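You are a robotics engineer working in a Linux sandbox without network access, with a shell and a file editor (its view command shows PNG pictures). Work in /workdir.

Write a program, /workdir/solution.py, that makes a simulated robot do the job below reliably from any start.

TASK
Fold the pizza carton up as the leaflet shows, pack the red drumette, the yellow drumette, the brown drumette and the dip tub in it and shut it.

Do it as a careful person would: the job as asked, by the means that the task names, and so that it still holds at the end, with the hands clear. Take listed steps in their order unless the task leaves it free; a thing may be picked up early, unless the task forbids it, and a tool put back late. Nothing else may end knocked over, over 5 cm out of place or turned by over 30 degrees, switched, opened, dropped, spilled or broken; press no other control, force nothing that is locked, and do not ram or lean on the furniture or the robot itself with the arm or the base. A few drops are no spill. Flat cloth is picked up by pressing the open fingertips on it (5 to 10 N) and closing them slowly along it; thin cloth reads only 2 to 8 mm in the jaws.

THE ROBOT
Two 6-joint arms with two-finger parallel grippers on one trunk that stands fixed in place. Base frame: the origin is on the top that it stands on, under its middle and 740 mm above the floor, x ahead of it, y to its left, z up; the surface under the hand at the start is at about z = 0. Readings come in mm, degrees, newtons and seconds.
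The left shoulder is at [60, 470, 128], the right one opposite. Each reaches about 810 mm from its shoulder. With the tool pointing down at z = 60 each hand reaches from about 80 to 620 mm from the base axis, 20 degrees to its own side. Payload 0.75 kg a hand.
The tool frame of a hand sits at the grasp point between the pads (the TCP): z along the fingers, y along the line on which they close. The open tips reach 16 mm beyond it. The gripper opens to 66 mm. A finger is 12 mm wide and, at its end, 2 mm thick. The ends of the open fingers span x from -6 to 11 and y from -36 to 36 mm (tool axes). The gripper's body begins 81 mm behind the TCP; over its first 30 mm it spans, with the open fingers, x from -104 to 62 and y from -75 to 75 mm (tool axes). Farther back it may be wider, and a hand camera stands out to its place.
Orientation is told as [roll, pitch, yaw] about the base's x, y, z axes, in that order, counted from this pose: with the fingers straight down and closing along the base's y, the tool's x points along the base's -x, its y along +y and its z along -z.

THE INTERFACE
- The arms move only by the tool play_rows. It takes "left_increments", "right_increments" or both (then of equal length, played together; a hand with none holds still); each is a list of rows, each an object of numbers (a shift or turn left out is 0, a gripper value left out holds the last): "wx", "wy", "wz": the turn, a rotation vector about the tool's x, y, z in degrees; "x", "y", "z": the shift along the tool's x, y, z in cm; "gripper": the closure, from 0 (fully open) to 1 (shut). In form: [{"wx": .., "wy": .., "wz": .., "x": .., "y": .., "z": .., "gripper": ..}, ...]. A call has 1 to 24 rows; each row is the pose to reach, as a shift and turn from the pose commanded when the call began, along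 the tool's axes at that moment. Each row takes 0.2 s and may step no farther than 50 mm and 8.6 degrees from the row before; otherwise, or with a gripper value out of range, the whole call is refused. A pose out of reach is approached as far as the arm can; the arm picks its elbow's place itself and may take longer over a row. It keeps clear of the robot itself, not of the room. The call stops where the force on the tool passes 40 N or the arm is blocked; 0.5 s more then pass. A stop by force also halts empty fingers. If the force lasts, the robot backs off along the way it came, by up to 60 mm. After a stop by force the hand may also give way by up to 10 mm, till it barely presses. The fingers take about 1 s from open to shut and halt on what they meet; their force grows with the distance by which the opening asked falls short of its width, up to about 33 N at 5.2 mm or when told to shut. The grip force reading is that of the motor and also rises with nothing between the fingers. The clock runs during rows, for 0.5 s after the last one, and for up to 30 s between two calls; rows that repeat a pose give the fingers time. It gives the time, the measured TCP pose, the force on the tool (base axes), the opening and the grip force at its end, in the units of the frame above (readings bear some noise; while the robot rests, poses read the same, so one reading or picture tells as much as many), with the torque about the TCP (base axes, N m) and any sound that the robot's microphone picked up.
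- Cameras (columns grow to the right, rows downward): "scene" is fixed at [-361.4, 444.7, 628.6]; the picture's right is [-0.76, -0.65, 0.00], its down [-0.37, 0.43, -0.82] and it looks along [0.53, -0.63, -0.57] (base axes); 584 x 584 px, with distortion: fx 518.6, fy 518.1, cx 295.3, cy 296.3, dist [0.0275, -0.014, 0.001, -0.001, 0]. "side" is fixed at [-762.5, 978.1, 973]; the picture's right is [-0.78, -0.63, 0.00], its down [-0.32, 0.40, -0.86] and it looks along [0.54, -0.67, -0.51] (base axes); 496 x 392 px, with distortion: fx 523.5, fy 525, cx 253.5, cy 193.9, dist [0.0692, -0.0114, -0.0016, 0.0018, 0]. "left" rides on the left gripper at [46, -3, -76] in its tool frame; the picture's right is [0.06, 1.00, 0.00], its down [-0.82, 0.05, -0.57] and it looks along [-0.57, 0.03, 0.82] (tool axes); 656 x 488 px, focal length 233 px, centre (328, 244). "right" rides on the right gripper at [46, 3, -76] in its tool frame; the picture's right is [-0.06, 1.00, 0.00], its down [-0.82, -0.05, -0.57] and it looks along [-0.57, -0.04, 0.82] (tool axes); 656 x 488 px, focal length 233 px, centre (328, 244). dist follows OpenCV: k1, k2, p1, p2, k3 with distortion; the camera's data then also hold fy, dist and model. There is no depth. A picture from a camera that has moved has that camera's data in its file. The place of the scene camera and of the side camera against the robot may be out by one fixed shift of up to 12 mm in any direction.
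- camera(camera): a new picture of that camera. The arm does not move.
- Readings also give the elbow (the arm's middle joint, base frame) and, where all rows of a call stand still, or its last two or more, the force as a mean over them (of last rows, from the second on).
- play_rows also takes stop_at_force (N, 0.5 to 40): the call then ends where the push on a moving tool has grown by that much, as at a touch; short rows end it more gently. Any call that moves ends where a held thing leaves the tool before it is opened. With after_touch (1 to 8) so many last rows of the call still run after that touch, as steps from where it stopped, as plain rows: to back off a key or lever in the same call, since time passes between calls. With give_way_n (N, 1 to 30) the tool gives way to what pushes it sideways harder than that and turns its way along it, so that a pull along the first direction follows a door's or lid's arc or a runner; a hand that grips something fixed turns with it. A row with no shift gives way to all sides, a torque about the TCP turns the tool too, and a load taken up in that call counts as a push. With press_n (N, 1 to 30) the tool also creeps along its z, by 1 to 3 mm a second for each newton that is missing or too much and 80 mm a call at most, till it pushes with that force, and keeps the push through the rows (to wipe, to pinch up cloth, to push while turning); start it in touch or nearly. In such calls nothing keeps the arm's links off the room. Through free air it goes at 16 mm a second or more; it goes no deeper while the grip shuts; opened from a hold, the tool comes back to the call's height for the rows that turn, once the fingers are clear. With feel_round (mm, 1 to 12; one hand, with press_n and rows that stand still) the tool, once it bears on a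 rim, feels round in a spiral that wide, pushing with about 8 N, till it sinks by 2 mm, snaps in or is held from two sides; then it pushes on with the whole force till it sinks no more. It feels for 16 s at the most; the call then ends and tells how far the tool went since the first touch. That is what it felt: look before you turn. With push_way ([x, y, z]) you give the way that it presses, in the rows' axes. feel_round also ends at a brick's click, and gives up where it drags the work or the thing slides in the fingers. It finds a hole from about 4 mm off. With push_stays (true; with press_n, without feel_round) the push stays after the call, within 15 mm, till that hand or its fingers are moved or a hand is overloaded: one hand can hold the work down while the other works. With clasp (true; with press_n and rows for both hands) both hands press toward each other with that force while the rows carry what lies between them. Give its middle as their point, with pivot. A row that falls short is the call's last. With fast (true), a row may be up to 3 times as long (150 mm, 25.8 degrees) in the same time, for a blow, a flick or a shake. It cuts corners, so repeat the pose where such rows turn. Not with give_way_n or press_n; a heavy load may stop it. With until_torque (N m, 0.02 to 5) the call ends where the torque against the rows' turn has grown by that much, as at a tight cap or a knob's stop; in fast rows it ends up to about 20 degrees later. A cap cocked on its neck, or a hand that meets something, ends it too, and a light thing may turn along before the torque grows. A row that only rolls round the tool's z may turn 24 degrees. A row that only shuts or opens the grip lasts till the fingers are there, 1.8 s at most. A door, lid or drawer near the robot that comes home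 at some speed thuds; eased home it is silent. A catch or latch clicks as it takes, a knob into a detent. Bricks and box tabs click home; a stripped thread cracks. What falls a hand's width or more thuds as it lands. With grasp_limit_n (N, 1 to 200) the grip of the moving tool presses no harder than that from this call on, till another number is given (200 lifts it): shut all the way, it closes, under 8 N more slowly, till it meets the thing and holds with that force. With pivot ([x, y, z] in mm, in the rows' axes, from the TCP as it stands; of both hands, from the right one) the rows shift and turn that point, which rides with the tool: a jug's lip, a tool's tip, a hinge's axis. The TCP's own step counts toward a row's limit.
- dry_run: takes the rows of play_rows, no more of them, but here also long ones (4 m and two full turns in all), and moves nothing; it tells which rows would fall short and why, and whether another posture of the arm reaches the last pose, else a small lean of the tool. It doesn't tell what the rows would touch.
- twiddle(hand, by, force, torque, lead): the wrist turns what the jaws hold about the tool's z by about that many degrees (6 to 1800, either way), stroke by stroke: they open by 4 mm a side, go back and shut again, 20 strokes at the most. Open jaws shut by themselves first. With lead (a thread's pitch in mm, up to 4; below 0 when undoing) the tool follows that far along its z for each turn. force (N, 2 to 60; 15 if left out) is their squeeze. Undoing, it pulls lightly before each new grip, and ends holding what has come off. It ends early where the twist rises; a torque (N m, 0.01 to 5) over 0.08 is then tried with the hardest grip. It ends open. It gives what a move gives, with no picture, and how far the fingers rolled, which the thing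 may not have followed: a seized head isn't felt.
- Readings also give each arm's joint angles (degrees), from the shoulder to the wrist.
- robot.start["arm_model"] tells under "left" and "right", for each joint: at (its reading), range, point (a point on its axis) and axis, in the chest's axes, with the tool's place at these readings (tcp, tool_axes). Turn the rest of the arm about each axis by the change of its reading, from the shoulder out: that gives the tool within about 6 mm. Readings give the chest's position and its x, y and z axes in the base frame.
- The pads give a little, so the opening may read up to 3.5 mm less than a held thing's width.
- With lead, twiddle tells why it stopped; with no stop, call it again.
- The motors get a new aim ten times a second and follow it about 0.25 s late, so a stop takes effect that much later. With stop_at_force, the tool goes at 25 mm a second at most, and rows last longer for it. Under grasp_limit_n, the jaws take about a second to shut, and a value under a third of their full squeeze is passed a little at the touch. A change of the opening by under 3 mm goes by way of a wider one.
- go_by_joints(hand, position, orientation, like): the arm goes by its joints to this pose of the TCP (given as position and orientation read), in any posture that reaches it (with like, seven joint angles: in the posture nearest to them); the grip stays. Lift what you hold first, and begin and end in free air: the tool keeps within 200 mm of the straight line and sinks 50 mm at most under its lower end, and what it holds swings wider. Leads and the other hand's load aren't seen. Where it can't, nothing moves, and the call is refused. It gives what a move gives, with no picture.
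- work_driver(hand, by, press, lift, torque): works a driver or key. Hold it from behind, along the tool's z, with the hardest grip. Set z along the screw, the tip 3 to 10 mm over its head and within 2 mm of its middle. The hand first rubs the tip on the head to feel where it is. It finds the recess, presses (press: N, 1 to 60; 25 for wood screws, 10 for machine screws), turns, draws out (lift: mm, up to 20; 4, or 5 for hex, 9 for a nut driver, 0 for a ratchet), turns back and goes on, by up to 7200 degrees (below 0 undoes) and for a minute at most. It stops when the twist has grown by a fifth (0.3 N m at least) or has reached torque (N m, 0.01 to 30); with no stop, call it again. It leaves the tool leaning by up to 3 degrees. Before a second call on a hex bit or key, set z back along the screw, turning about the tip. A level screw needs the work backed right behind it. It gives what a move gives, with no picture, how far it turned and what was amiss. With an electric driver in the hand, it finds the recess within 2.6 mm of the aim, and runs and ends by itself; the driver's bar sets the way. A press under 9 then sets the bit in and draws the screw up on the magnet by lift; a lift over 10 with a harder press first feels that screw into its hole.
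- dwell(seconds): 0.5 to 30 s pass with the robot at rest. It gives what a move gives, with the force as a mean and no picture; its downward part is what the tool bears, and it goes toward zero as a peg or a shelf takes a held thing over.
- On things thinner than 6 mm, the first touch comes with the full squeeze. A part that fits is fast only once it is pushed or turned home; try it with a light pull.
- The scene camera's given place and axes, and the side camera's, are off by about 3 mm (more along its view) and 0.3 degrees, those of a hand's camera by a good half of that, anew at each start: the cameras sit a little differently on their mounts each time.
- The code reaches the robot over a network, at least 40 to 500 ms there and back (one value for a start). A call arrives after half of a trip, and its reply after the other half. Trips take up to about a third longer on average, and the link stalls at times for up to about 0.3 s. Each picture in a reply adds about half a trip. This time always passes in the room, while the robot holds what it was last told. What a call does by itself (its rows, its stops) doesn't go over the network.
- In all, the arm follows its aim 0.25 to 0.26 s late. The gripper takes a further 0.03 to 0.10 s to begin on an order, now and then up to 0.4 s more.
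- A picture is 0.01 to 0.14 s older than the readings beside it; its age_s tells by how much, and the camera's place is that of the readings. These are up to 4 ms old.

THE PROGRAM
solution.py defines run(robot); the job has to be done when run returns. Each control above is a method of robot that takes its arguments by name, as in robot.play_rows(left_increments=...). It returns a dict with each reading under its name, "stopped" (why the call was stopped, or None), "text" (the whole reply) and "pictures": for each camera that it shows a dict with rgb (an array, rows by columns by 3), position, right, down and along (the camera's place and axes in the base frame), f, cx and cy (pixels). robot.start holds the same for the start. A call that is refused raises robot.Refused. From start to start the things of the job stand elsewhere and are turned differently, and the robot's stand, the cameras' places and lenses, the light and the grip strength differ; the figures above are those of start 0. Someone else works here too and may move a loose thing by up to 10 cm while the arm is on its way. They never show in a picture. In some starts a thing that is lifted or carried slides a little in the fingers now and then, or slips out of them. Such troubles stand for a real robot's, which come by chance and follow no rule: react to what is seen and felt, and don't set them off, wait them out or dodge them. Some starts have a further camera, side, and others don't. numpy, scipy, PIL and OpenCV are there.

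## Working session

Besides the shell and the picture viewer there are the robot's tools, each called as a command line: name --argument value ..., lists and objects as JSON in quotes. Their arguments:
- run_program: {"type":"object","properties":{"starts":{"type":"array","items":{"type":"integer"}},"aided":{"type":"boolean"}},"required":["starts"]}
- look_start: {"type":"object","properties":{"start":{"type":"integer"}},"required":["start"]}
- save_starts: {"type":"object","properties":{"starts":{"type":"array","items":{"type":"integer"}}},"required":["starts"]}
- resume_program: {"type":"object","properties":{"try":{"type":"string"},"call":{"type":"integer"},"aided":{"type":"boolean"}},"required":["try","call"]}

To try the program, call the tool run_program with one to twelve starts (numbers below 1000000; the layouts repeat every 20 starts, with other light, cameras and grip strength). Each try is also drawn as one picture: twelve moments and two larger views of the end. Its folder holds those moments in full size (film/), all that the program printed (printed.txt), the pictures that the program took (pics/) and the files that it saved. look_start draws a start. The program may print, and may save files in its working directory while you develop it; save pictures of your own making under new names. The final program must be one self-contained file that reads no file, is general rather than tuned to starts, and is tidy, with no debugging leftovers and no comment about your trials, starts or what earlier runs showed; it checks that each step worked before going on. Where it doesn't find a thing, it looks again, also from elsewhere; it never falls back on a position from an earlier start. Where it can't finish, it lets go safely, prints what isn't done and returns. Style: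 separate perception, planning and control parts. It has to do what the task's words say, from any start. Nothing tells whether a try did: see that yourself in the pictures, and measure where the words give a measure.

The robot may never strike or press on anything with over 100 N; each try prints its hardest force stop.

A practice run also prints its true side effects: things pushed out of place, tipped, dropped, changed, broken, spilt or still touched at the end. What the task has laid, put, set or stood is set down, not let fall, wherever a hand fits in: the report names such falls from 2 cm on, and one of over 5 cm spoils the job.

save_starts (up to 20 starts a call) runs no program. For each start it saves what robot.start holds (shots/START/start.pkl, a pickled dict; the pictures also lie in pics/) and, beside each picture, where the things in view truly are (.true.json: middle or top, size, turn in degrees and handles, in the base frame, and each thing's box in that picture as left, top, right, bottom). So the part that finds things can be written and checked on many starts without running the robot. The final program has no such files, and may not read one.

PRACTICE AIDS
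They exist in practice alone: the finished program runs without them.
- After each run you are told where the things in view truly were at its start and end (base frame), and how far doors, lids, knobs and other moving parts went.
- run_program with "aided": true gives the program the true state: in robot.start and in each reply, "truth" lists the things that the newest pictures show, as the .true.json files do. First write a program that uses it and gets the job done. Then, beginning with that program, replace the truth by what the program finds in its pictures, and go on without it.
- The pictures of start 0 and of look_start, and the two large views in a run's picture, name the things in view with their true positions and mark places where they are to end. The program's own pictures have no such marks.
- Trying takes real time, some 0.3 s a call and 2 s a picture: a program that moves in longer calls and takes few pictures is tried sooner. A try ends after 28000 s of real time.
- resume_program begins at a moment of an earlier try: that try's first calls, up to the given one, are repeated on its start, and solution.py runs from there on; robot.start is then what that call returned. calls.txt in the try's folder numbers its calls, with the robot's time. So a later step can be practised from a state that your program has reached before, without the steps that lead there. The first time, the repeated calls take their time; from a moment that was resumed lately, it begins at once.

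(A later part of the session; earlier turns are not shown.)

run_program --starts '[61,63,64,66,68,71,72,75,78,79]' --aided true

```text
start 61: the program ran to its end; ended at 956 s after 559 calls; force stops 0; side effects: none; picture: runs/093_start61/film.png
truly, at the start (base frame, mm): pizza carton middle [56.0, -229.0, 2.0], turned -162.0 degrees; red drumette middle [343.0, 180.0, 18.0], turned 24.0 degrees; pizza carton inside top [57.0, -231.0, 3.0], turned -162.0 degrees; yellow drumette middle [372.0, 125.0, 19.0], turned -154.0 degrees; brown drumette middle [401.0, 71.0, 18.0], turned 32.0 degrees; dip tub middle [139.0, 93.0, 17.0], turned -139.0 degrees; oblong dish middle [372.0, 126.0, 6.0], turned 28.0 degrees; leaflet middle [477.0, -301.0, 133.0], turned -79.0 degrees; pizza carton left side middle [166.0, -193.0, 2.0], turned to 0.0 degrees (shut 90.0, open 0.0); pizza carton left back ear middle [200.0, -298.0, 2.0], turned to 0.0 degrees (shut 90.0, open 0.0); pizza carton left front ear middle [131.0, -86.0, 2.0], turned to -0.0 degrees (shut 90.0, open 0.0); pizza carton left lid wing middle [224.0, -405.0, 2.0], turned to 0.0 degrees (shut 90.0, open 0.0); pizza carton back wall middle [90.0, -334.0, 2.0], turned to -0.0 degrees (shut 90.0, open 0.0); pizza carton front wall middle [22.0, -124.0, 2.0], turned to -0.0 degrees (shut 90.0, open 0.0); pizza carton wall top middle [14.0, -98.0, 2.0], turned to -0.0 degrees (shut 90.0, open 0.0); pizza carton inner wall middle [5.0, -72.0, 2.0], turned to 0.0 degrees (shut 90.0, open 0.0)
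truly, at the end (base frame, mm): pizza carton middle [195.0, -30.0, 2.0], turned -172.0 degrees; red drumette middle [236.0, -1.0, 17.0], turned -81.0 degrees; pizza carton inside top [195.0, -32.0, 3.0], turned -172.0 degrees; yellow drumette middle [190.0, -5.0, 18.0], turned 98.0 degrees; brown drumette middle [144.0, -14.0, 17.0], turned -82.0 degrees; dip tub middle [180.0, -78.0, 20.0], turned 139.0 degrees; pizza carton wall top middle [183.0, 52.0, 50.0], turned to 86.9 degrees (shut 90.0, open 0.0); pizza carton left front ear middle [245.0, 61.0, 26.0], turned to 89.6 degrees (shut 90.0, open 0.0); pizza carton front wall middle [183.0, 56.0, 26.0], turned to 89.4 degrees (shut 90.0, open 0.0); pizza carton inner wall middle [184.0, 49.0, 26.0], turned to 92.2 degrees (shut 90.0, open 0.0); pizza carton lid flap middle [184.0, 44.0, 28.0], turned to 86.5 degrees (shut 90.0, open 0.0); oblong dish middle [372.0, 126.0, 6.0], turned 28.0 degrees; pizza carton right front ear middle [121.0, 43.0, 26.0], turned to 89.6 degrees (shut 90.0, open 0.0); pizza carton lid middle [196.0, -37.0, 49.0], turned to 93.1 degrees (shut 90.0, open 0.0); pizza carton left side middle [286.0, -17.0, 26.0], turned to 89.3 degrees (shut 90.0, open 0.0); pizza carton left lid wing middle [280.0, -22.0, 30.0], turned to 96.3 degrees (shut 90.0, open 0.0)
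truly, parts that move: pizza carton left side turns from 90 (shut) to 0 (open) degrees: 0 at the start, 0 to 132 on the way, 89.3 at the end; pizza carton left back ear turns from 90 (shut) to 0 (open) degrees: 0 at the start, -0.3 to 89.6 on the way, 89.6 at the end; pizza carton left front ear turns from 90 (shut) to 0 (open) degrees: -0 at the start, -0 to 120.2 on the way, 89.6 at the end; pizza carton left lid wing turns from 90 (shut) to 0 (open) degrees: 0 at the start, 0 to 172 on the way, 96.3 at the end; pizza carton back wall turns from 90 (shut) to 0 (open) degrees: -0 at the start, -0.3 to 89 on the way, 87.4 at the end; pizza carton front wall turns from 90 (shut) to 0 (open) degrees: -0 at the start, -0 to 98 on the way, 89.4 at the end; pizza carton wall top turns from 90 (shut) to 0 (open) degrees: -0 at the start, -0 to 97.4 on the way, 86.9 at the end; pizza carton inner wall turns from 90 (shut) to 0 (open) degrees: 0 at the start, 0 to 110.2 on the way, 92.2 at the end

start 63: the program ran to its end; ended at 643 s after 318 calls; force stops 0; side effects: none; picture: runs/093_start63/film.png
truly, at the start (base frame, mm): pizza carton middle [135.0, -239.0, 2.0], turned 179.0 degrees; red drumette middle [171.0, 93.0, 18.0], turned 101.0 degrees; pizza carton inside top [135.0, -241.0, 3.0], turned 179.0 degrees; yellow drumette middle [231.0, 108.0, 19.0], turned -77.0 degrees; brown drumette middle [290.0, 124.0, 18.0], turned 109.0 degrees; dip tub middle [333.0, -114.0, 17.0], turned -118.0 degrees; oblong dish middle [231.0, 108.0, 6.0], turned 105.0 degrees; pizza carton left side middle [251.0, -240.0, 2.0], turned to 0.0 degrees (shut 90.0, open 0.0); pizza carton left back ear middle [249.0, -351.0, 2.0], turned to 0.0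 degrees (shut 90.0, open 0.0); pizza carton left front ear middle [252.0, -128.0, 2.0], turned to -0.0 degrees (shut 90.0, open 0.0); leaflet middle [551.0, -169.0, 133.0], turned -110.0 degrees; pizza carton inner wall middle [137.0, -74.0, 2.0], turned to 0.0 degrees (shut 90.0, open 0.0); pizza carton back wall middle [134.0, -350.0, 2.0], turned to -0.0 degrees (shut 90.0, open 0.0); pizza carton left lid wing middle [238.0, -460.0, 2.0], turned to 0.0 degrees (shut 90.0, open 0.0); pizza carton wall top middle [136.0, -101.0, 2.0], turned to -0.0 degrees (shut 90.0, open 0.0); pizza carton front wall middle [136.0, -129.0, 2.0], turned to -0.0 degrees (shut 90.0, open 0.0)
truly, at the end (base frame, mm): pizza carton middle [237.0, -163.0, 2.0], turned 130.0 degrees; red drumette middle [171.0, 93.0, 18.0], turned 101.0 degrees; pizza carton inside top [235.0, -164.0, 3.0], turned 130.0 degrees; yellow drumette middle [231.0, 108.0, 19.0], turned -77.0 degrees; brown drumette middle [290.0, 124.0, 18.0], turned 109.0 degrees; dip tub middle [448.0, 97.0, 17.0], turned -148.0 degrees; pizza carton wall top middle [301.0, -108.0, 51.0], turned to 72.2 degrees (shut 90.0, open 0.0); pizza carton inner wall middle [296.0, -112.0, 28.0], turned to 100.7 degrees (shut 90.0, open 0.0); pizza carton front wall middle [303.0, -106.0, 26.0], turned to 89.2 degrees (shut 90.0, open 0.0); pizza carton right front ear middle [260.0, -61.0, 26.0], turned to 89.5 degrees (shut 90.0, open 0.0); pizza carton left front ear middle [341.0, -157.0, 26.0], turned to 89.5 degrees (shut 90.0, open 0.0); pizza carton right side middle [177.0, -92.0, 26.0], turned to 88.2 degrees (shut 90.0, open 0.0); pizza carton left side middle [296.0, -233.0, 26.0], turned to 88.2 degrees (shut 90.0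, open 0.0); pizza carton back wall middle [152.0, -234.0, 2.0], turned to -0.1 degrees (shut 90.0, open 0.0); pizza carton right back ear middle [93.0, -163.0, 26.0], turned to -0.9 degrees (shut 90.0, open 0.0); pizza carton left back ear middle [213.0, -304.0, 26.0], turned to -0.4 degrees (shut 90.0, open 0.0)
truly, parts that move: pizza carton left side turns from 90 (shut) to 0 (open) degrees: 0 at the start, 0 to 130.8 on the way, 88.2 at the end; pizza carton left back ear turns from 90 (shut) to 0 (open) degrees: 0 at the start, -0.4 to 0.4 on the way, -0.4 at the end; pizza carton left front ear turns from 90 (shut) to 0 (open) degrees: -0 at the start, -0 to 114.6 on the way, 89.5 at the end; pizza carton inner wall turns from 90 (shut) to 0 (open) degrees: 0 at the start, 0 to 105.4 on the way, 100.7 at the end; pizza carton back wall turns from 90 (shut) to 0 (open) degrees: -0 at the start, -1.4 to 1.5 on the way, -0.1 at the end; pizza carton left lid wing turns from 90 (shut) to 0 (open) degrees: 0 at the start, 0 to 1.3 on the way, 0.3 at the end; pizza carton wall top turns from 90 (shut) to 0 (open) degrees: -0 at the start, -0 to 97.5 on the way, 72.2 at the end; pizza carton front wall turns from 90 (shut) to 0 (open) degrees: -0 at the start, -1.8 to 98.9 on the way, 89.2 at the end

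start 64: the program ran to its end; ended at 1151 s after 557 calls; force stops 0; side effects: none; picture: runs/093_start64/film.png
truly, at the start (base frame, mm): pizza carton middle [124.0, -210.0, 2.0], turned 151.0 degrees; red drumette middle [113.0, 234.0, 18.0], turned -21.0 degrees; pizza carton inside top [123.0, -212.0, 3.0], turned 151.0 degrees; yellow drumette middle [95.0, 175.0, 19.0], turned 161.0 degrees; brown drumette middle [78.0, 116.0, 18.0], turned -13.0 degrees; dip tub middle [271.0, 67.0, 17.0], turned 92.0 degrees; leaflet middle [491.0, -135.0, 133.0], turned -103.0 degrees; pizza carton left front ear middle [280.0, -168.0, 2.0], turned to -0.0 degrees (shut 90.0, open 0.0); pizza carton left side middle [226.0, -266.0, 2.0], turned to 0.0 degrees (shut 90.0, open 0.0); pizza carton front wall middle [178.0, -113.0, 2.0], turned to -0.0 degrees (shut 90.0, open 0.0); pizza carton wall top middle [191.0, -89.0, 2.0], turned to -0.0 degrees (shut 90.0, open 0.0); pizza carton inner wall middle [204.0, -66.0, 2.0], turned to 0.0 degrees (shut 90.0, open 0.0); oblong dish middle [95.0, 175.0, 6.0], turned -17.0 degrees; pizza carton left back ear middle [172.0, -363.0, 2.0], turned to 0.0 degrees (shut 90.0, open 0.0); pizza carton right front ear middle [77.0, -56.0, 2.0], turned to -0.0 degrees (shut 90.0, open 0.0); pizza carton back wall middle [71.0, -307.0, 2.0], turned to -0.0 degrees (shut 90.0, open 0.0)
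truly, at the end (base frame, mm): pizza carton middle [248.0, -62.0, 2.0], turned 175.0 degrees; red drumette middle [299.0, -40.0, 17.0], turned -91.0 degrees; pizza carton inside top [248.0, -63.0, 3.0], turned 175.0 degrees; yellow drumette middle [250.0, -31.0, 18.0], turned 90.0 degrees; brown drumette middle [203.0, -36.0, 17.0], turned -95.0 degrees; dip tub middle [222.0, -106.0, 20.0], turned 3.0 degrees; oblong dish middle [95.0, 175.0, 6.0], turned -17.0 degrees; pizza carton wall top middle [255.0, 22.0, 50.0], turned to 87.3 degrees (shut 90.0, open 0.0); pizza carton right front ear middle [193.0, 27.0, 26.0], turned to 89.6 degrees (shut 90.0, open 0.0); pizza carton front wall middle [255.0, 25.0, 26.0], turned to 89.4 degrees (shut 90.0, open 0.0); pizza carton inner wall middle [255.0, 18.0, 26.0], turned to 91.8 degrees (shut 90.0, open 0.0); pizza carton lid flap middle [254.0, 14.0, 27.0], turned to 87.6 degrees (shut 90.0, open 0.0); pizza carton left front ear middle [317.0, 17.0, 26.0], turned to 89.6 degrees (shut 90.0, open 0.0)
truly, parts that move: pizza carton left front ear turns from 90 (shut) to 0 (open) degrees: -0 at the start, -0.2 to 123.1 on the way, 89.6 at the end; pizza carton left side turns from 90 (shut) to 0 (open) degrees: 0 at the start, 0 to 131.8 on the way, 89.3 at the end; pizza carton front wall turns from 90 (shut) to 0 (open) degrees: -0 at the start, -0 to 98.4 on the way, 89.4 at the end; pizza carton wall top turns from 90 (shut) to 0 (open) degrees: -0 at the start, -0.1 to 97.5 on the way, 87.3 at the end; pizza carton inner wall turns from 90 (shut) to 0 (open) degrees: 0 at the start, 0 to 110.5 on the way, 91.8 at the end; pizza carton left back ear turns from 90 (shut) to 0 (open) degrees: 0 at the start,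 -0.8 to 89.8 on the way, 89.5 at the end; pizza carton right front ear turns from 90 (shut) to 0 (open) degrees: -0 at the start, -0.2 to 112.9 on the way, 89.6 at the end; pizza carton back wall turns from 90 (shut) to 0 (open) degrees: -0 at the start, -0.5 to 90.3 on the way, 88.6 at the end

start 66: the program ran to its end; ended at 1445 s after 669 calls; force stops 3, the hardest at 64 N; side effects: none; picture: runs/093_start66/film.png
truly, at the start (base frame, mm): pizza carton middle [9.0, -194.0, 2.0], turned 164.0 degrees; red drumette middle [102.0, 170.0, 18.0], turned 95.0 degrees; pizza carton inside top [8.0, -195.0, 3.0], turned 164.0 degrees; yellow drumette middle [164.0, 179.0, 19.0], turned -83.0 degrees; brown drumette middle [224.0, 189.0, 18.0], turned 103.0 degrees; dip tub middle [301.0, 50.0, 17.0], turned 42.0 degrees; pizza carton left front ear middle [150.0, -117.0, 2.0], turned to -0.0 degrees (shut 90.0, open 0.0); leaflet middle [371.0, -299.0, 133.0], turned -77.0 degrees; pizza carton inner wall middle [53.0, -35.0, 2.0], turned to -0.0 degrees (shut 90.0, open 0.0); oblong dish middle [163.0, 180.0, 6.0], turned 99.0 degrees; pizza carton wall top middle [46.0, -61.0, 2.0], turned to -0.0 degrees (shut 90.0, open 0.0); pizza carton front wall middle [39.0, -87.0, 2.0], turned to -0.0 degrees (shut 90.0, open 0.0); pizza carton left side middle [120.0, -225.0, 2.0], turned to 0.0 degrees (shut 90.0, open 0.0); pizza carton left back ear middle [90.0, -331.0, 2.0], turned to 0.0 degrees (shut 90.0, open 0.0); pizza carton right front ear middle [-72.0, -54.0, 2.0], turned to -0.0 degrees (shut 90.0, open 0.0)
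truly, at the end (base frame, mm): pizza carton middle [161.0, -66.0, 2.0], turned -74.0 degrees; red drumette middle [129.0, -25.0, 17.0], turned 16.0 degrees; pizza carton inside top [163.0, -65.0, 3.0], turned -74.0 degrees; yellow drumette middle [141.0, -71.0, 18.0], turned -165.0 degrees; brown drumette middle [156.0, -114.0, 17.0], turned 21.0 degrees; dip tub middle [217.0, -78.0, 20.0], turned 56.0 degrees; pizza carton lid flap middle [90.0, -86.0, 68.0], turned to 88.4 degrees (shut 90.0, open 0.0); pizza carton wall top middle [81.0, -89.0, 49.0], turned to 94.6 degrees (shut 90.0, open 0.0); pizza carton front wall middle [78.0, -90.0, 26.0], turned to 89.4 degrees (shut 90.0, open 0.0); pizza carton inner wall middle [85.0, -88.0, 25.0], turned to 84.6 degrees (shut 90.0, open 0.0); pizza carton right front ear middle [98.0, -149.0, 26.0], turned to 89.6 degrees (shut 90.0, open 0.0); pizza carton left front ear middle [64.0, -29.0, 26.0], turned to 89.6 degrees (shut 90.0, open 0.0); pizza carton lid middle [171.0, -63.0, 68.0], turned to 80.5 degrees (shut 90.0, open 0.0); pizza carton right lid wing middle [188.0, -146.0, 51.0], turned to 96.8 degrees (shut 90.0, open 0.0); pizza carton left lid wing middle [140.0, 17.0, 51.0], turned to 94.8 degrees (shut 90.0, open 0.0); pizza carton right side middle [187.0, -154.0, 26.0], turned to 89.7 degrees (shut 90.0, open 0.0)
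truly, parts that move: pizza carton left front ear turns from 90 (shut) to 0 (open) degrees: -0 at the start, -0 to 113 on the way, 89.6 at the end; pizza carton inner wall turns from 90 (shut) to 0 (open) degrees: -0 at the start, -0 to 110.1 on the way, 84.6 at the end; pizza carton wall top turns from 90 (shut) to 0 (open) degrees: -0 at the start, -0.3 to 98.2 on the way, 94.6 at the end; pizza carton front wall turns from 90 (shut) to 0 (open) degrees: -0 at the start, -0.1 to 97.3 on the way, 89.4 at the end; pizza carton left side turns from 90 (shut) to 0 (open) degrees: 0 at the start, 0 to 126.8 on the way, 89.7 at the end; pizza carton left back ear turns from 90 (shut) to 0 (open) degrees: 0 at the start, 0 to 89.6 on the way, 89.3 at the end; pizza carton right front ear turns from 90 (shut) to 0 (open) degrees: -0 at the start, -0.3 to 134.8 on the way, 89.6 at the end; pizza carton back wall turns from 90 (shut) to 0 (open) degrees: -0 at the start, -0.4 to 89.7 on the way, 86.1 at the end

start 68: the program ran to its end; ended at 1341 s after 728 calls; force stops 1, the hardest at 40 N; side effects: none; picture: runs/093_start68/film.png
truly, at the start (base frame, mm): pizza carton middle [41.0, -270.0, 2.0], turned 177.0 degrees; red drumette middle [153.0, 149.0, 18.0], turned 3.0 degrees; pizza carton inside top [41.0, -272.0, 3.0], turned 177.0 degrees; yellow drumette middle [160.0, 87.0, 19.0], turned -175.0 degrees; brown drumette middle [168.0, 26.0, 18.0], turned 11.0 degrees; dip tub middle [332.0, 21.0, 17.0], turned -18.0 degrees; leaflet middle [424.0, -346.0, 133.0], turned -91.0 degrees; pizza carton left back ear middle [150.0, -386.0, 2.0], turned to 0.0 degrees (shut 90.0, open 0.0); pizza carton left lid wing middle [134.0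, -495.0, 2.0], turned to 0.0 degrees (shut 90.0, open 0.0); pizza carton left side middle [156.0, -276.0, 2.0], turned to 0.0 degrees (shut 90.0, open 0.0); pizza carton back wall middle [35.0, -381.0, 2.0], turned to -0.0 degrees (shut 90.0, open 0.0); pizza carton lid middle [29.0, -486.0, 2.0], turned to 0.0 degrees (shut 90.0, open 0.0); pizza carton left front ear middle [162.0, -164.0, 2.0], turned to -0.0 degrees (shut 90.0, open 0.0); pizza carton lid flap middle [24.0, -587.0, 2.0], turned to 0.0 degrees (shut 90.0, open 0.0)
truly, at the end (base frame, mm): pizza carton middle [363.0, 207.0, 2.0], turned -48.0 degrees; red drumette middle [303.0, 247.0, 17.0], turned 50.0 degrees; pizza carton inside top [364.0, 208.0, 3.0], turned -48.0 degrees; yellow drumette middle [322.0, 225.0, 18.0], turned -132.0 degrees; brown drumette middle [345.0, 193.0, 18.0], turned 54.0 degrees; dip tub middle [360.0, 276.0, 20.0], turned 26.0 degrees; pizza carton left side middle [302.0, 276.0, 26.0], turned to 89.5 degrees (shut 90.0, open 0.0); pizza carton left front ear middle [259.0, 198.0, 26.0], turned to 89.6 degrees (shut 90.0, open 0.0); pizza carton lid middle [368.0, 212.0, 52.0], turned to 91.3 degrees (shut 90.0, open 0.0); pizza carton wall top middle [300.0, 152.0, 50.0], turned to 88.1 degrees (shut 90.0, open 0.0); pizza carton left back ear middle [382.0, 311.0, 26.0], turned to 89.4 degrees (shut 90.0, open 0.0); pizza carton lid flap middle [306.0, 157.0, 34.0], turned to 87.9 degrees (shut 90.0, open 0.0); pizza carton inner wall middle [303.0, 154.0, 26.0], turned to 91.2 degrees (shut 90.0, open 0.0); pizza carton front wall middle [298.0, 149.0, 26.0], turned to 89.4 degrees (shut 90.0, open 0.0); pizza carton back wall middle [428.0, 266.0, 26.0],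 turned to 87.2 degrees (shut 90.0, open 0.0); pizza carton right front ear middle [342.0, 105.0, 26.0], turned to 89.6 degrees (shut 90.0, open 0.0)
truly, parts that move: pizza carton left back ear turns from 90 (shut) to 0 (open) degrees: 0 at the start, -0.5 to 89.4 on the way, 89.4 at the end; pizza carton left lid wing turns from 90 (shut) to 0 (open) degrees: 0 at the start, 0 to 172 on the way, 88.2 at the end; pizza carton left side turns from 90 (shut) to 0 (open) degrees: 0 at the start, 0 to 131.8 on the way, 89.5 at the end; pizza carton back wall turns from 90 (shut) to 0 (open) degrees: -0 at the start, -0.3 to 87.8 on the way, 87.2 at the end; pizza carton lid turns from 90 (shut) to 0 (open) degrees: 0 at the start, -1.1 to 94.8 on the way, 91.3 at the end; pizza carton left front ear turns from 90 (shut) to 0 (open) degrees: -0 at the start, -0.1 to 111.4 on the way, 89.6 at the end; pizza carton lid flap turns from 90 (shut) to 0 (open) degrees: 0 at the start, 0 to 91.5 on the way, 87.9 at the end; pizza carton right lid wing turns from 90 (shut) to 0 (open) degrees: 0 at the start, 0 to 172 on the way, 104.8 at the end

start 71: the program ran to its end; ended at 1076 s after 585 calls; force stops 0; side effects: none; picture: runs/093_start71/film.png
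truly, at the start (base frame, mm): pizza carton middle [43.0, -172.0, 2.0], turned 177.0 degrees; red drumette middle [285.0, 24.0, 18.0], turned 121.0 degrees; pizza carton inside top [43.0, -174.0, 3.0], turned 177.0 degrees; yellow drumette middle [336.0, 59.0, 19.0], turned -57.0 degrees; brown drumette middle [385.0, 95.0, 18.0], turned 129.0 degrees; dip tub middle [275.0, -108.0, 17.0], turned -31.0 degrees; oblong dish middle [335.0, 59.0, 6.0], turned 125.0 degrees; leaflet middle [508.0, -286.0, 133.0], turned -84.0 degrees; pizza carton left front ear middle [165.0, -66.0, 2.0], turned to -0.0 degrees (shut 90.0, open 0.0); pizza carton left back ear middle [153.0, -289.0, 2.0], turned to 0.0 degrees (shut 90.0, open 0.0); pizza carton left lid wing middle [137.0, -397.0, 2.0], turned to 0.0 degrees (shut 90.0, open 0.0); pizza carton left side middle [159.0, -179.0, 2.0], turned to 0.0 degrees (shut 90.0, open 0.0); pizza carton inner wall middle [52.0, -7.0, 2.0], turned to 0.0 degrees (shut 90.0, open 0.0); pizza carton wall top middle [51.0, -34.0, 2.0], turned to -0.0 degrees (shut 90.0, open 0.0); pizza carton front wall middle [49.0, -62.0, 2.0], turned to -0.0 degrees (shut 90.0, open 0.0); pizza carton lid middle [32.0, -388.0, 2.0], turned to 0.0 degrees (shut 90.0, open 0.0)
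truly, at the end (base frame, mm): pizza carton middle [57.0, -205.0, 2.0], turned -120.0 degrees; red drumette middle [281.0, 40.0, 18.0], turned 116.0 degrees; pizza carton inside top [58.0, -206.0, 3.0], turned -120.0 degrees; yellow drumette middle [335.0, 71.0, 19.0], turned -62.0 degrees; brown drumette middle [387.0, 102.0, 18.0], turned 124.0 degrees; dip tub middle [179.0, 148.0, 17.0], turned -121.0 degrees; pizza carton right lid wing middle [193.0, -407.0, 2.0], turned to 1.4 degrees (shut 90.0, open 0.0); pizza carton lid flap middle [327.0, -363.0, 14.0], turned to 37.7 degrees (shut 90.0, open 0.0); pizza carton lid middle [243.0, -315.0, 2.0], turned to 0.1 degrees (shut 90.0, open 0.0); pizza carton right back ear middle [97.0, -304.0, 26.0], turned to 86.0 degrees (shut 90.0, open 0.0); pizza carton back wall middle [152.0, -261.0, 2.0], turned to -0.1 degrees (shut 90.0, open 0.0); pizza carton left lid wing middle [289.0, -243.0, 20.0], turned to 97.2 degrees (shut 90.0, open 0.0); pizza carton left back ear middle [163.0, -192.0, 26.0], turned to 85.8 degrees (shut 90.0, open 0.0); pizza carton right side middle [10.0, -285.0, 26.0], turned to 89.0 degrees (shut 90.0, open 0.0); leaflet middle [509.0, -286.0, 133.0], turned -84.0 degrees; pizza carton left side middle [103.0, -126.0, 26.0], turned to 89.0 degrees (shut 90.0, open 0.0)
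truly, parts that move: pizza carton left front ear turns from 90 (shut) to 0 (open) degrees: -0 at the start, -0 to 111 on the way, 89.6 at the end; pizza carton left back ear turns from 90 (shut) to 0 (open) degrees: 0 at the start, 0 to 86.8 on the way, 85.8 at the end; pizza carton left lid wing turns from 90 (shut) to 0 (open) degrees: 0 at the start, 0 to 172 on the way, 97.2 at the end; pizza carton left side turns from 90 (shut) to 0 (open) degrees: 0 at the start, 0 to 128.9 on the way, 89 at the end; pizza carton inner wall turns from 90 (shut) to 0 (open) degrees: 0 at the start, 0 to 109.9 on the way, 92.3 at the end; pizza carton wall top turns from 90 (shut) to 0 (open) degrees: -0 at the start, -0.4 to 97.4 on the way, 86.8 at the end; pizza carton front wall turns from 90 (shut) to 0 (open) degrees: -0 at the start, -0 to 98.5 on the way, 89.4 at the end; pizza carton lid turns from 90 (shut) to 0 (open) degrees: 0 at the start, -0.2 to 0.2 on the way, 0.1 at the end

start 72: the program ran to its end; ended at 926 s after 362 calls; force stops 2, the hardest at 40 N; side effects: none; picture: runs/093_start72/film.png
truly, at the start (base frame, mm): pizza carton middle [93.0, -258.0, 2.0], turned 160.0 degrees; red drumette middle [281.0, 227.0, 18.0], turned -9.0 degrees; pizza carton inside top [92.0, -260.0, 3.0], turned 160.0 degrees; yellow drumette middle [276.0, 165.0, 19.0], turned 173.0 degrees; brown drumette middle [271.0, 104.0, 18.0], turned -1.0 degrees; dip tub middle [339.0, -183.0, 17.0], turned 67.0 degrees; oblong dish middle [276.0, 166.0, 6.0], turned -5.0 degrees; leaflet middle [505.0, -333.0, 133.0], turned -87.0 degrees; pizza carton left front ear middle [240.0, -192.0, 2.0], turned to -0.0 degrees (shut 90.0, open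 0.0); pizza carton left side middle [202.0, -298.0, 2.0], turned to 0.0 degrees (shut 90.0, open 0.0); pizza carton inner wall middle [149.0, -103.0, 2.0], turned to 0.0 degrees (shut 90.0, open 0.0); pizza carton wall top middle [140.0, -128.0, 2.0], turned to -0.0 degrees (shut 90.0, open 0.0); pizza carton front wall middle [131.0, -154.0, 2.0], turned to -0.0 degrees (shut 90.0, open 0.0); pizza carton left back ear middle [164.0, -401.0, 2.0], turned to 0.0 degrees (shut 90.0, open 0.0); pizza carton back wall middle [55.0, -362.0, 2.0], turned to -0.0 degrees (shut 90.0, open 0.0); pizza carton right front ear middle [23.0, -113.0, 2.0], turned to -0.0 degrees (shut 90.0, open 0.0)
truly, at the end (base frame, mm): pizza carton middle [151.0, -131.0, 2.0], turned 139.0 degrees; red drumette middle [281.0, 227.0, 18.0], turned -9.0 degrees; pizza carton inside top [150.0, -132.0, 3.0], turned 139.0 degrees; yellow drumette middle [276.0, 165.0, 19.0], turned 173.0 degrees; brown drumette middle [271.0, 104.0, 18.0], turned -1.0 degrees; dip tub middle [425.0, -37.0, 23.0], turned 123.0 degrees; pizza carton inner wall middle [214.0, -59.0, 58.0], turned to 47.4 degrees (shut 90.0, open 0.0); pizza carton right front ear middle [156.0, -16.0, 33.0], turned to 76.8 degrees (shut 90.0, open 0.0); pizza carton wall top middle [228.0, -43.0, 42.0], turned to 50.3 degrees (shut 90.0, open 0.0); pizza carton front wall middle [218.0, -54.0, 20.0], turned to 50.3 degrees (shut 90.0, open 0.0); pizza carton left front ear middle [264.0, -111.0, 33.0], turned to 76.9 degrees (shut 90.0, open 0.0); pizza carton right side middle [76.0, -66.0, 24.0], turned to 71.7 degrees (shut 90.0, open 0.0); pizza carton left side middle [226.0, -196.0, 24.0], turned to 71.6 degrees (shut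 90.0, open 0.0); oblong dish middle [276.0, 166.0, 6.0], turned -5.0 degrees; pizza carton right back ear middle [4.0, -149.0, 24.0], turned to -0.1 degrees (shut 90.0, open 0.0); pizza carton back wall middle [78.0, -215.0, 2.0], turned to -0.0 degrees (shut 90.0, open 0.0)
truly, parts that move: pizza carton left front ear turns from 90 (shut) to 0 (open) degrees: -0 at the start, -0 to 113.6 on the way, 76.9 at the end; pizza carton left side turns from 90 (shut) to 0 (open) degrees: 0 at the start, 0 to 129.3 on the way, 71.6 at the end; pizza carton inner wall turns from 90 (shut) to 0 (open) degrees: 0 at the start, 0 to 101 on the way, 47.4 at the end; pizza carton wall top turns from 90 (shut) to 0 (open) degrees: -0 at the start, -0.1 to 97.1 on the way, 50.3 at the end; pizza carton front wall turns from 90 (shut) to 0 (open) degrees: -0 at the start, -0 to 99.1 on the way, 50.3 at the end; pizza carton left back ear turns from 90 (shut) to 0 (open) degrees: 0 at the start, -0.2 to 0.3 on the way, -0.2 at the end; pizza carton back wall turns from 90 (shut) to 0 (open) degrees: -0 at the start, -0.2 to 1.1 on the way, -0 at the end; pizza carton right front ear turns from 90 (shut) to 0 (open) degrees: -0 at the start, -0 to 128.8 on the way, 76.8 at the end

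start 75: the program ran to its end; ended at 1342 s after 715 calls; force stops 1, the hardest at 43 N; side effects: none; picture: runs/093_start75/film.png
truly, at the start (base frame, mm): pizza carton middle [120.0, -146.0, 2.0], turned 179.0 degrees; red drumette middle [356.0, 182.0, 18.0], turned -121.0 degrees; pizza carton inside top [120.0, -148.0, 3.0], turned 179.0 degrees; yellow drumette middle [301.0, 210.0, 19.0], turned 61.0 degrees; brown drumette middle [246.0, 237.0, 18.0], turned -113.0 degrees; dip tub middle [334.0, -21.0, 17.0], turned 69.0 degrees; oblong dish middle [301.0, 210.0, 6.0], turned -117.0 degrees; pizza carton left front ear middle [237.0, -35.0, 2.0], turned to -0.0 degrees (shut 90.0, open 0.0); pizza carton left side middle [235.0, -148.0, 2.0], turned to 0.0 degrees (shut 90.0, open 0.0); leaflet middle [372.0, -322.0, 133.0], turned -90.0 degrees; pizza carton left back ear middle [233.0, -258.0, 2.0], turned to 0.0 degrees (shut 90.0, open 0.0); pizza carton front wall middle [122.0, -35.0, 2.0], turned to -0.0 degrees (shut 90.0, open 0.0); pizza carton wall top middle [122.0, -8.0, 2.0], turned to -0.0 degrees (shut 90.0, open 0.0); pizza carton inner wall middle [122.0, 19.0, 2.0], turned to 0.0 degrees (shut 90.0, open 0.0); pizza carton back wall middle [118.0, -257.0, 2.0], turned to -0.0 degrees (shut 90.0, open 0.0); pizza carton left lid wing middle [221.0, -367.0, 2.0], turned to 0.0 degrees (shut 90.0, open 0.0)
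truly, at the end (base frame, mm): pizza carton middle [230.0, 1.0, 2.0], turned 132.0 degrees; red drumette middle [272.0, -19.0, 17.0], turned -133.0 degrees; pizza carton inside top [229.0, 0.0, 3.0], turned 132.0 degrees; yellow drumette middle [247.0, 18.0, 18.0], turned 38.0 degrees; brown drumette middle [208.0, 49.0, 17.0], turned -135.0 degrees; dip tub middle [179.0, -14.0, 20.0], turned 53.0 degrees; pizza carton right lid wing middle [50.0, -48.0, 99.0], turned to 94.7 degrees (shut 90.0, open 0.0); pizza carton lid middle [98.0, -120.0, 85.0], turned to 31.7 degrees (shut 90.0, open 0.0); pizza carton right back ear middle [124.0, -9.0, 26.0], turned to 86.2 degrees (shut 90.0, open 0.0); pizza carton back wall middle [150.0, -73.0, 11.0], turned to 22.0 degrees (shut 90.0, open 0.0); pizza carton wall top middle [292.0, 58.0, 50.0], turned to 88.2 degrees (shut 90.0, open 0.0); pizza carton right front ear middle [249.0, 104.0, 26.0], turned to 89.6 degrees (shut 90.0, open 0.0); pizza carton inner wall middle [289.0, 55.0, 26.0], turned to 90.9 degrees (shut 90.0, open 0.0); pizza carton front wall middle [294.0, 60.0, 26.0], turned to 89.4 degrees (shut 90.0, open 0.0); pizza carton left back ear middle [213.0, -103.0, 26.0], turned to 89.8 degrees (shut 90.0, open 0.0); pizza carton left lid wing middle [166.0, -175.0, 99.0], turned to 93.0 degrees (shut 90.0, open 0.0)
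truly, parts that move: pizza carton left front ear turns from 90 (shut) to 0 (open) degrees: -0 at the start, -0.3 to 131.3 on the way, 89.6 at the end; pizza carton left side turns from 90 (shut) to 0 (open) degrees: 0 at the start, 0 to 133.4 on the way, 89.1 at the end; pizza carton left back ear turns from 90 (shut) to 0 (open) degrees: 0 at the start, -0.4 to 90.7 on the way, 89.8 at the end; pizza carton front wall turns from 90 (shut) to 0 (open) degrees: -0 at the start, -0.1 to 98.4 on the way, 89.4 at the end; pizza carton wall top turns from 90 (shut) to 0 (open) degrees: -0 at the start, -0 to 98.1 on the way, 88.2 at the end; pizza carton inner wall turns from 90 (shut) to 0 (open) degrees: 0 at the start, 0 to 109.8 on the way, 90.9 at the end; pizza carton back wall turns from 90 (shut) to 0 (open) degrees: -0 at the start, -0.8 to 90.5 on the way, 22 at the end; pizza carton left lid wing turns from 90 (shut) to 0 (open) degrees: 0 at the start, 0 to 172 on the way, 93 at the end

start 78: the program ran to its end; ended at 1287 s after 609 calls; force stops 0; side effects: none; picture: runs/093_start78/film.png
truly, at the start (base frame, mm): pizza carton middle [-1.0, -258.0, 2.0], turned 175.0 degrees; red drumette middle [356.0, 200.0, 18.0], turned -117.0 degrees; pizza carton inside top [-1.0, -260.0, 3.0], turned 175.0 degrees; yellow drumette middle [299.0, 224.0, 19.0], turned 65.0 degrees; brown drumette middle [242.0, 248.0, 18.0], turned -109.0 degrees; dip tub middle [375.0, -7.0, 17.0], turned 20.0 degrees; leaflet middle [332.0, -347.0, 133.0], turned -87.0 degrees; oblong dish middle [299.0, 224.0, 6.0], turned -113.0 degrees; pizza carton left front ear middle [125.0, -157.0, 2.0], turned to -0.0 degrees (shut 90.0, open 0.0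); pizza carton left side middle [114.0, -269.0, 2.0], turned to 0.0 degrees (shut 90.0, open 0.0); pizza carton left back ear middle [104.0, -379.0, 2.0], turned to 0.0 degrees (shut 90.0, open 0.0); pizza carton front wall middle [9.0, -148.0, 2.0], turned to -0.0 degrees (shut 90.0, open 0.0); pizza carton wall top middle [12.0, -121.0, 2.0], turned to -0.0 degrees (shut 90.0, open 0.0); pizza carton inner wall middle [15.0, -94.0, 2.0], turned to 0.0 degrees (shut 90.0, open 0.0)
truly, at the end (base frame, mm): pizza carton middle [188.0, 2.0, 2.0], turned 26.0 degrees; red drumette middle [154.0, -38.0, 17.0], turned 115.0 degrees; pizza carton inside top [188.0, 4.0, 3.0], turned 26.0 degrees; yellow drumette middle [197.0, -21.0, 18.0], turned -66.0 degrees; brown drumette middle [243.0, -3.0, 17.0], turned -60.0 degrees; dip tub middle [186.0, 59.0, 20.0], turned 136.0 degrees; oblong dish middle [299.0, 224.0, 6.0], turned -113.0 degrees; pizza carton right back ear middle [210.0, 106.0, 26.0], turned to 89.4 degrees (shut 90.0, open 0.0); pizza carton back wall middle [150.0, 81.0, 26.0], turned to 87.4 degrees (shut 90.0, open 0.0); leaflet middle [332.0, -347.0, 133.0], turned -87.0 degrees; pizza carton right lid wing middle [263.0, 44.0, 31.0], turned to 94.7 degrees (shut 90.0, open 0.0); pizza carton right side middle [271.0, 43.0, 26.0], turned to 89.2 degrees (shut 90.0, open 0.0); pizza carton lid middle [185.0, 9.0, 50.0], turned to 92.4 degrees (shut 90.0, open 0.0); pizza carton left back ear middle [93.0, 49.0, 26.0], turned to 89.4 degrees (shut 90.0, open 0.0); pizza carton left lid wing middle [110.0, -32.0, 31.0], turned to 95.6 degrees (shut 90.0, open 0.0)
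truly, parts that move: pizza carton left front ear turns from 90 (shut) to 0 (open) degrees: -0 at the start, -0 to 124.1 on the way, 89.6 at the end; pizza carton left side turns from 90 (shut) to 0 (open) degrees: 0 at the start, 0 to 128.7 on the way, 89.2 at the end; pizza carton left back ear turns from 90 (shut) to 0 (open) degrees: 0 at the start, -0.2 to 89.4 on the way, 89.4 at the end; pizza carton front wall turns from 90 (shut) to 0 (open) degrees: -0 at the start, -0 to 99.5 on the way, 89.4 at the end; pizza carton wall top turns from 90 (shut) to 0 (open) degrees: -0 at the start, -0 to 97.2 on the way, 88.4 at the end; pizza carton inner wall turns from 90 (shut) to 0 (open) degrees: 0 at the start, 0 to 110 on the way, 90.8 at the end; pizza carton back wall turns from 90 (shut) to 0 (open) degrees: -0 at the start, -0.6 to 87.4 on the way, 87.4 at the end; pizza carton right side turns from 90 (shut) to 0 (open) degrees: 0 at the start, 0 to 129.2 on the way, 89.2 at the end

start 79: the program ran to its end; ended at 1595 s after 702 calls; force stops 0; side effects: none; picture: runs/093_start79/film.png
truly, at the start (base frame, mm): pizza carton middle [110.0, -187.0, 2.0], turned 155.0 degrees; red drumette middle [52.0, 216.0, 18.0], turned 47.0 degrees; pizza carton inside top [110.0, -188.0, 3.0], turned 155.0 degrees; yellow drumette middle [100.0, 176.0, 19.0], turned -131.0 degrees; brown drumette middle [147.0, 138.0, 18.0], turned 55.0 degrees; dip tub middle [372.0, 60.0, 17.0], turned 156.0 degrees; leaflet middle [395.0, -232.0, 133.0], turned -91.0 degrees; pizza carton left front ear middle [262.0, -133.0, 2.0], turned to -0.0 degrees (shut 90.0, open 0.0); pizza carton inner wall middle [180.0, -37.0, 2.0], turned to 0.0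 degrees (shut 90.0, open 0.0); pizza carton wall top middle [168.0, -61.0, 2.0], turned to -0.0 degrees (shut 90.0, open 0.0); pizza carton front wall middle [157.0, -86.0, 2.0], turned to -0.0 degrees (shut 90.0, open 0.0); pizza carton left side middle [215.0, -235.0, 2.0], turned to 0.0 degrees (shut 90.0, open 0.0); oblong dish middle [99.0, 177.0, 6.0], turned 51.0 degrees; pizza carton right front ear middle [53.0, -36.0, 2.0], turned to -0.0 degrees (shut 90.0, open 0.0); pizza carton left back ear middle [169.0, -335.0, 2.0], turned to 0.0 degrees (shut 90.0, open 0.0); pizza carton right side middle [5.0, -138.0, 2.0], turned to 0.0 degrees (shut 90.0, open 0.0)
truly, at the end (base frame, mm): pizza carton middle [328.0, 92.0, 2.0], turned 2.0 degrees; red drumette middle [281.0, 64.0, 17.0], turned 92.0 degrees; pizza carton inside top [328.0, 93.0, 3.0], turned 2.0 degrees; yellow drumette middle [330.0, 66.0, 18.0], turned -91.0 degrees; brown drumette middle [376.0, 72.0, 17.0], turned 93.0 degrees; dip tub middle [351.0, 137.0, 20.0], turned -174.0 degrees; pizza carton left back ear middle [261.0, 173.0, 26.0], turned to 89.5 degrees (shut 90.0, open 0.0); pizza carton back wall middle [326.0, 179.0, 26.0], turned to 87.5 degrees (shut 90.0, open 0.0); oblong dish middle [96.0, 184.0, 6.0], turned 56.0 degrees; pizza carton left lid wing middle [243.0, 94.0, 29.0], turned to 96.3 degrees (shut 90.0, open 0.0); pizza carton right back ear middle [391.0, 177.0, 26.0], turned to 89.4 degrees (shut 90.0, open 0.0); pizza carton lid middle [328.0, 99.0, 47.0], turned to 93.9 degrees (shut 90.0, open 0.0); pizza carton left side middle [237.0, 89.0, 26.0], turned to 89.4 degrees (shut 90.0, open 0.0); pizza carton right lid wing middle [413.0, 98.0, 29.0],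 turned to 96.8 degrees (shut 90.0, open 0.0); pizza carton right side middle [420.0, 94.0, 26.0], turned to 89.4 degrees (shut 90.0, open 0.0); pizza carton wall top middle [331.0, 8.0, 50.0], turned to 89.6 degrees (shut 90.0, open 0.0)
truly, parts that move: pizza carton left front ear turns from 90 (shut) to 0 (open) degrees: -0 at the start, -0.1 to 118.5 on the way, 89.6 at the end; pizza carton inner wall turns from 90 (shut) to 0 (open) degrees: 0 at the start, 0 to 110.3 on the way, 89.5 at the end; pizza carton wall top turns from 90 (shut) to 0 (open) degrees: -0 at the start, -0 to 97.5 on the way, 89.6 at the end; pizza carton front wall turns from 90 (shut) to 0 (open) degrees: -0 at the start, -0 to 96.8 on the way, 89.4 at the end; pizza carton left side turns from 90 (shut) to 0 (open) degrees: 0 at the start, 0 to 130.2 on the way, 89.4 at the end; pizza carton right front ear turns from 90 (shut) to 0 (open) degrees: -0 at the start, -0.2 to 108.4 on the way, 89.6 at the end; pizza carton left back ear turns from 90 (shut) to 0 (open) degrees: 0 at the start, -0.9 to 90.4 on the way, 89.5 at the end; pizza carton right side turns from 90 (shut) to 0 (open) degrees: 0 at the start, 0 to 132 on the way, 89.4 at the end
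```

```bash
cd /workdir; ls; ls runs | tail -15; wc -l p/*.py; cat mk2.sh; cat exp/full.py
```

```text
__pycache__
calib.py
coll.py
dv.py
ed.py
exp
fitev.py
last.sh
mk.sh
mk2.sh
mock.py
mont.py
off.py
ov.py
p
p_old1
p_old2
pics
prof.py
rec.py
resid.py
rp.py
runs
shots
show.py
sim.py
solution.py
src
st.py
start0
t1.py
t7.py
t8.py
t9.py
tmp
track.py
vw.py
092_start71
092_start72
092_start75
092_start78
092_start79
093_start61
093_start63
093_start64
093_start66
093_start68
093_start71
093_start72
093_start75
093_start78
093_start79
    99 p/a_geo.py
   183 p/b_model.py
   100 p/c_state.py
    64 p/c_t_view.py
   249 p/c_u_carton.py
   148 p/c_v_things.py
   144 p/d_room.py
   118 p/dev.py
   237 p/e_plan.py
   376 p/f_moves.py
   131 p/l_eyes.py
   187 p/m_arms.py
   440 p/n_skills.py
   190 p/o_job.py
  2666 total
#!/bin/bash
# mk2.sh exp.py [statefile]
cd /workdir
{ cat p/[a-z]_*.py p/dev.py
if [ -n "$2" ]; then echo "STATE='$(cat $2)'"; else echo "STATE=None"; fi; cat $1; } > solution.py; python3 -m py_compile solution.py
def run(robot):
    w=make_job(robot,STATE)
    def body():
        if not STATE:
            w.survey(); log(*[w.eyes.tell(n) for n in w.eyes.things]); w.dump(); w.make_room()
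        w.work(); w.withdraw()
    guarded(w,body)
```

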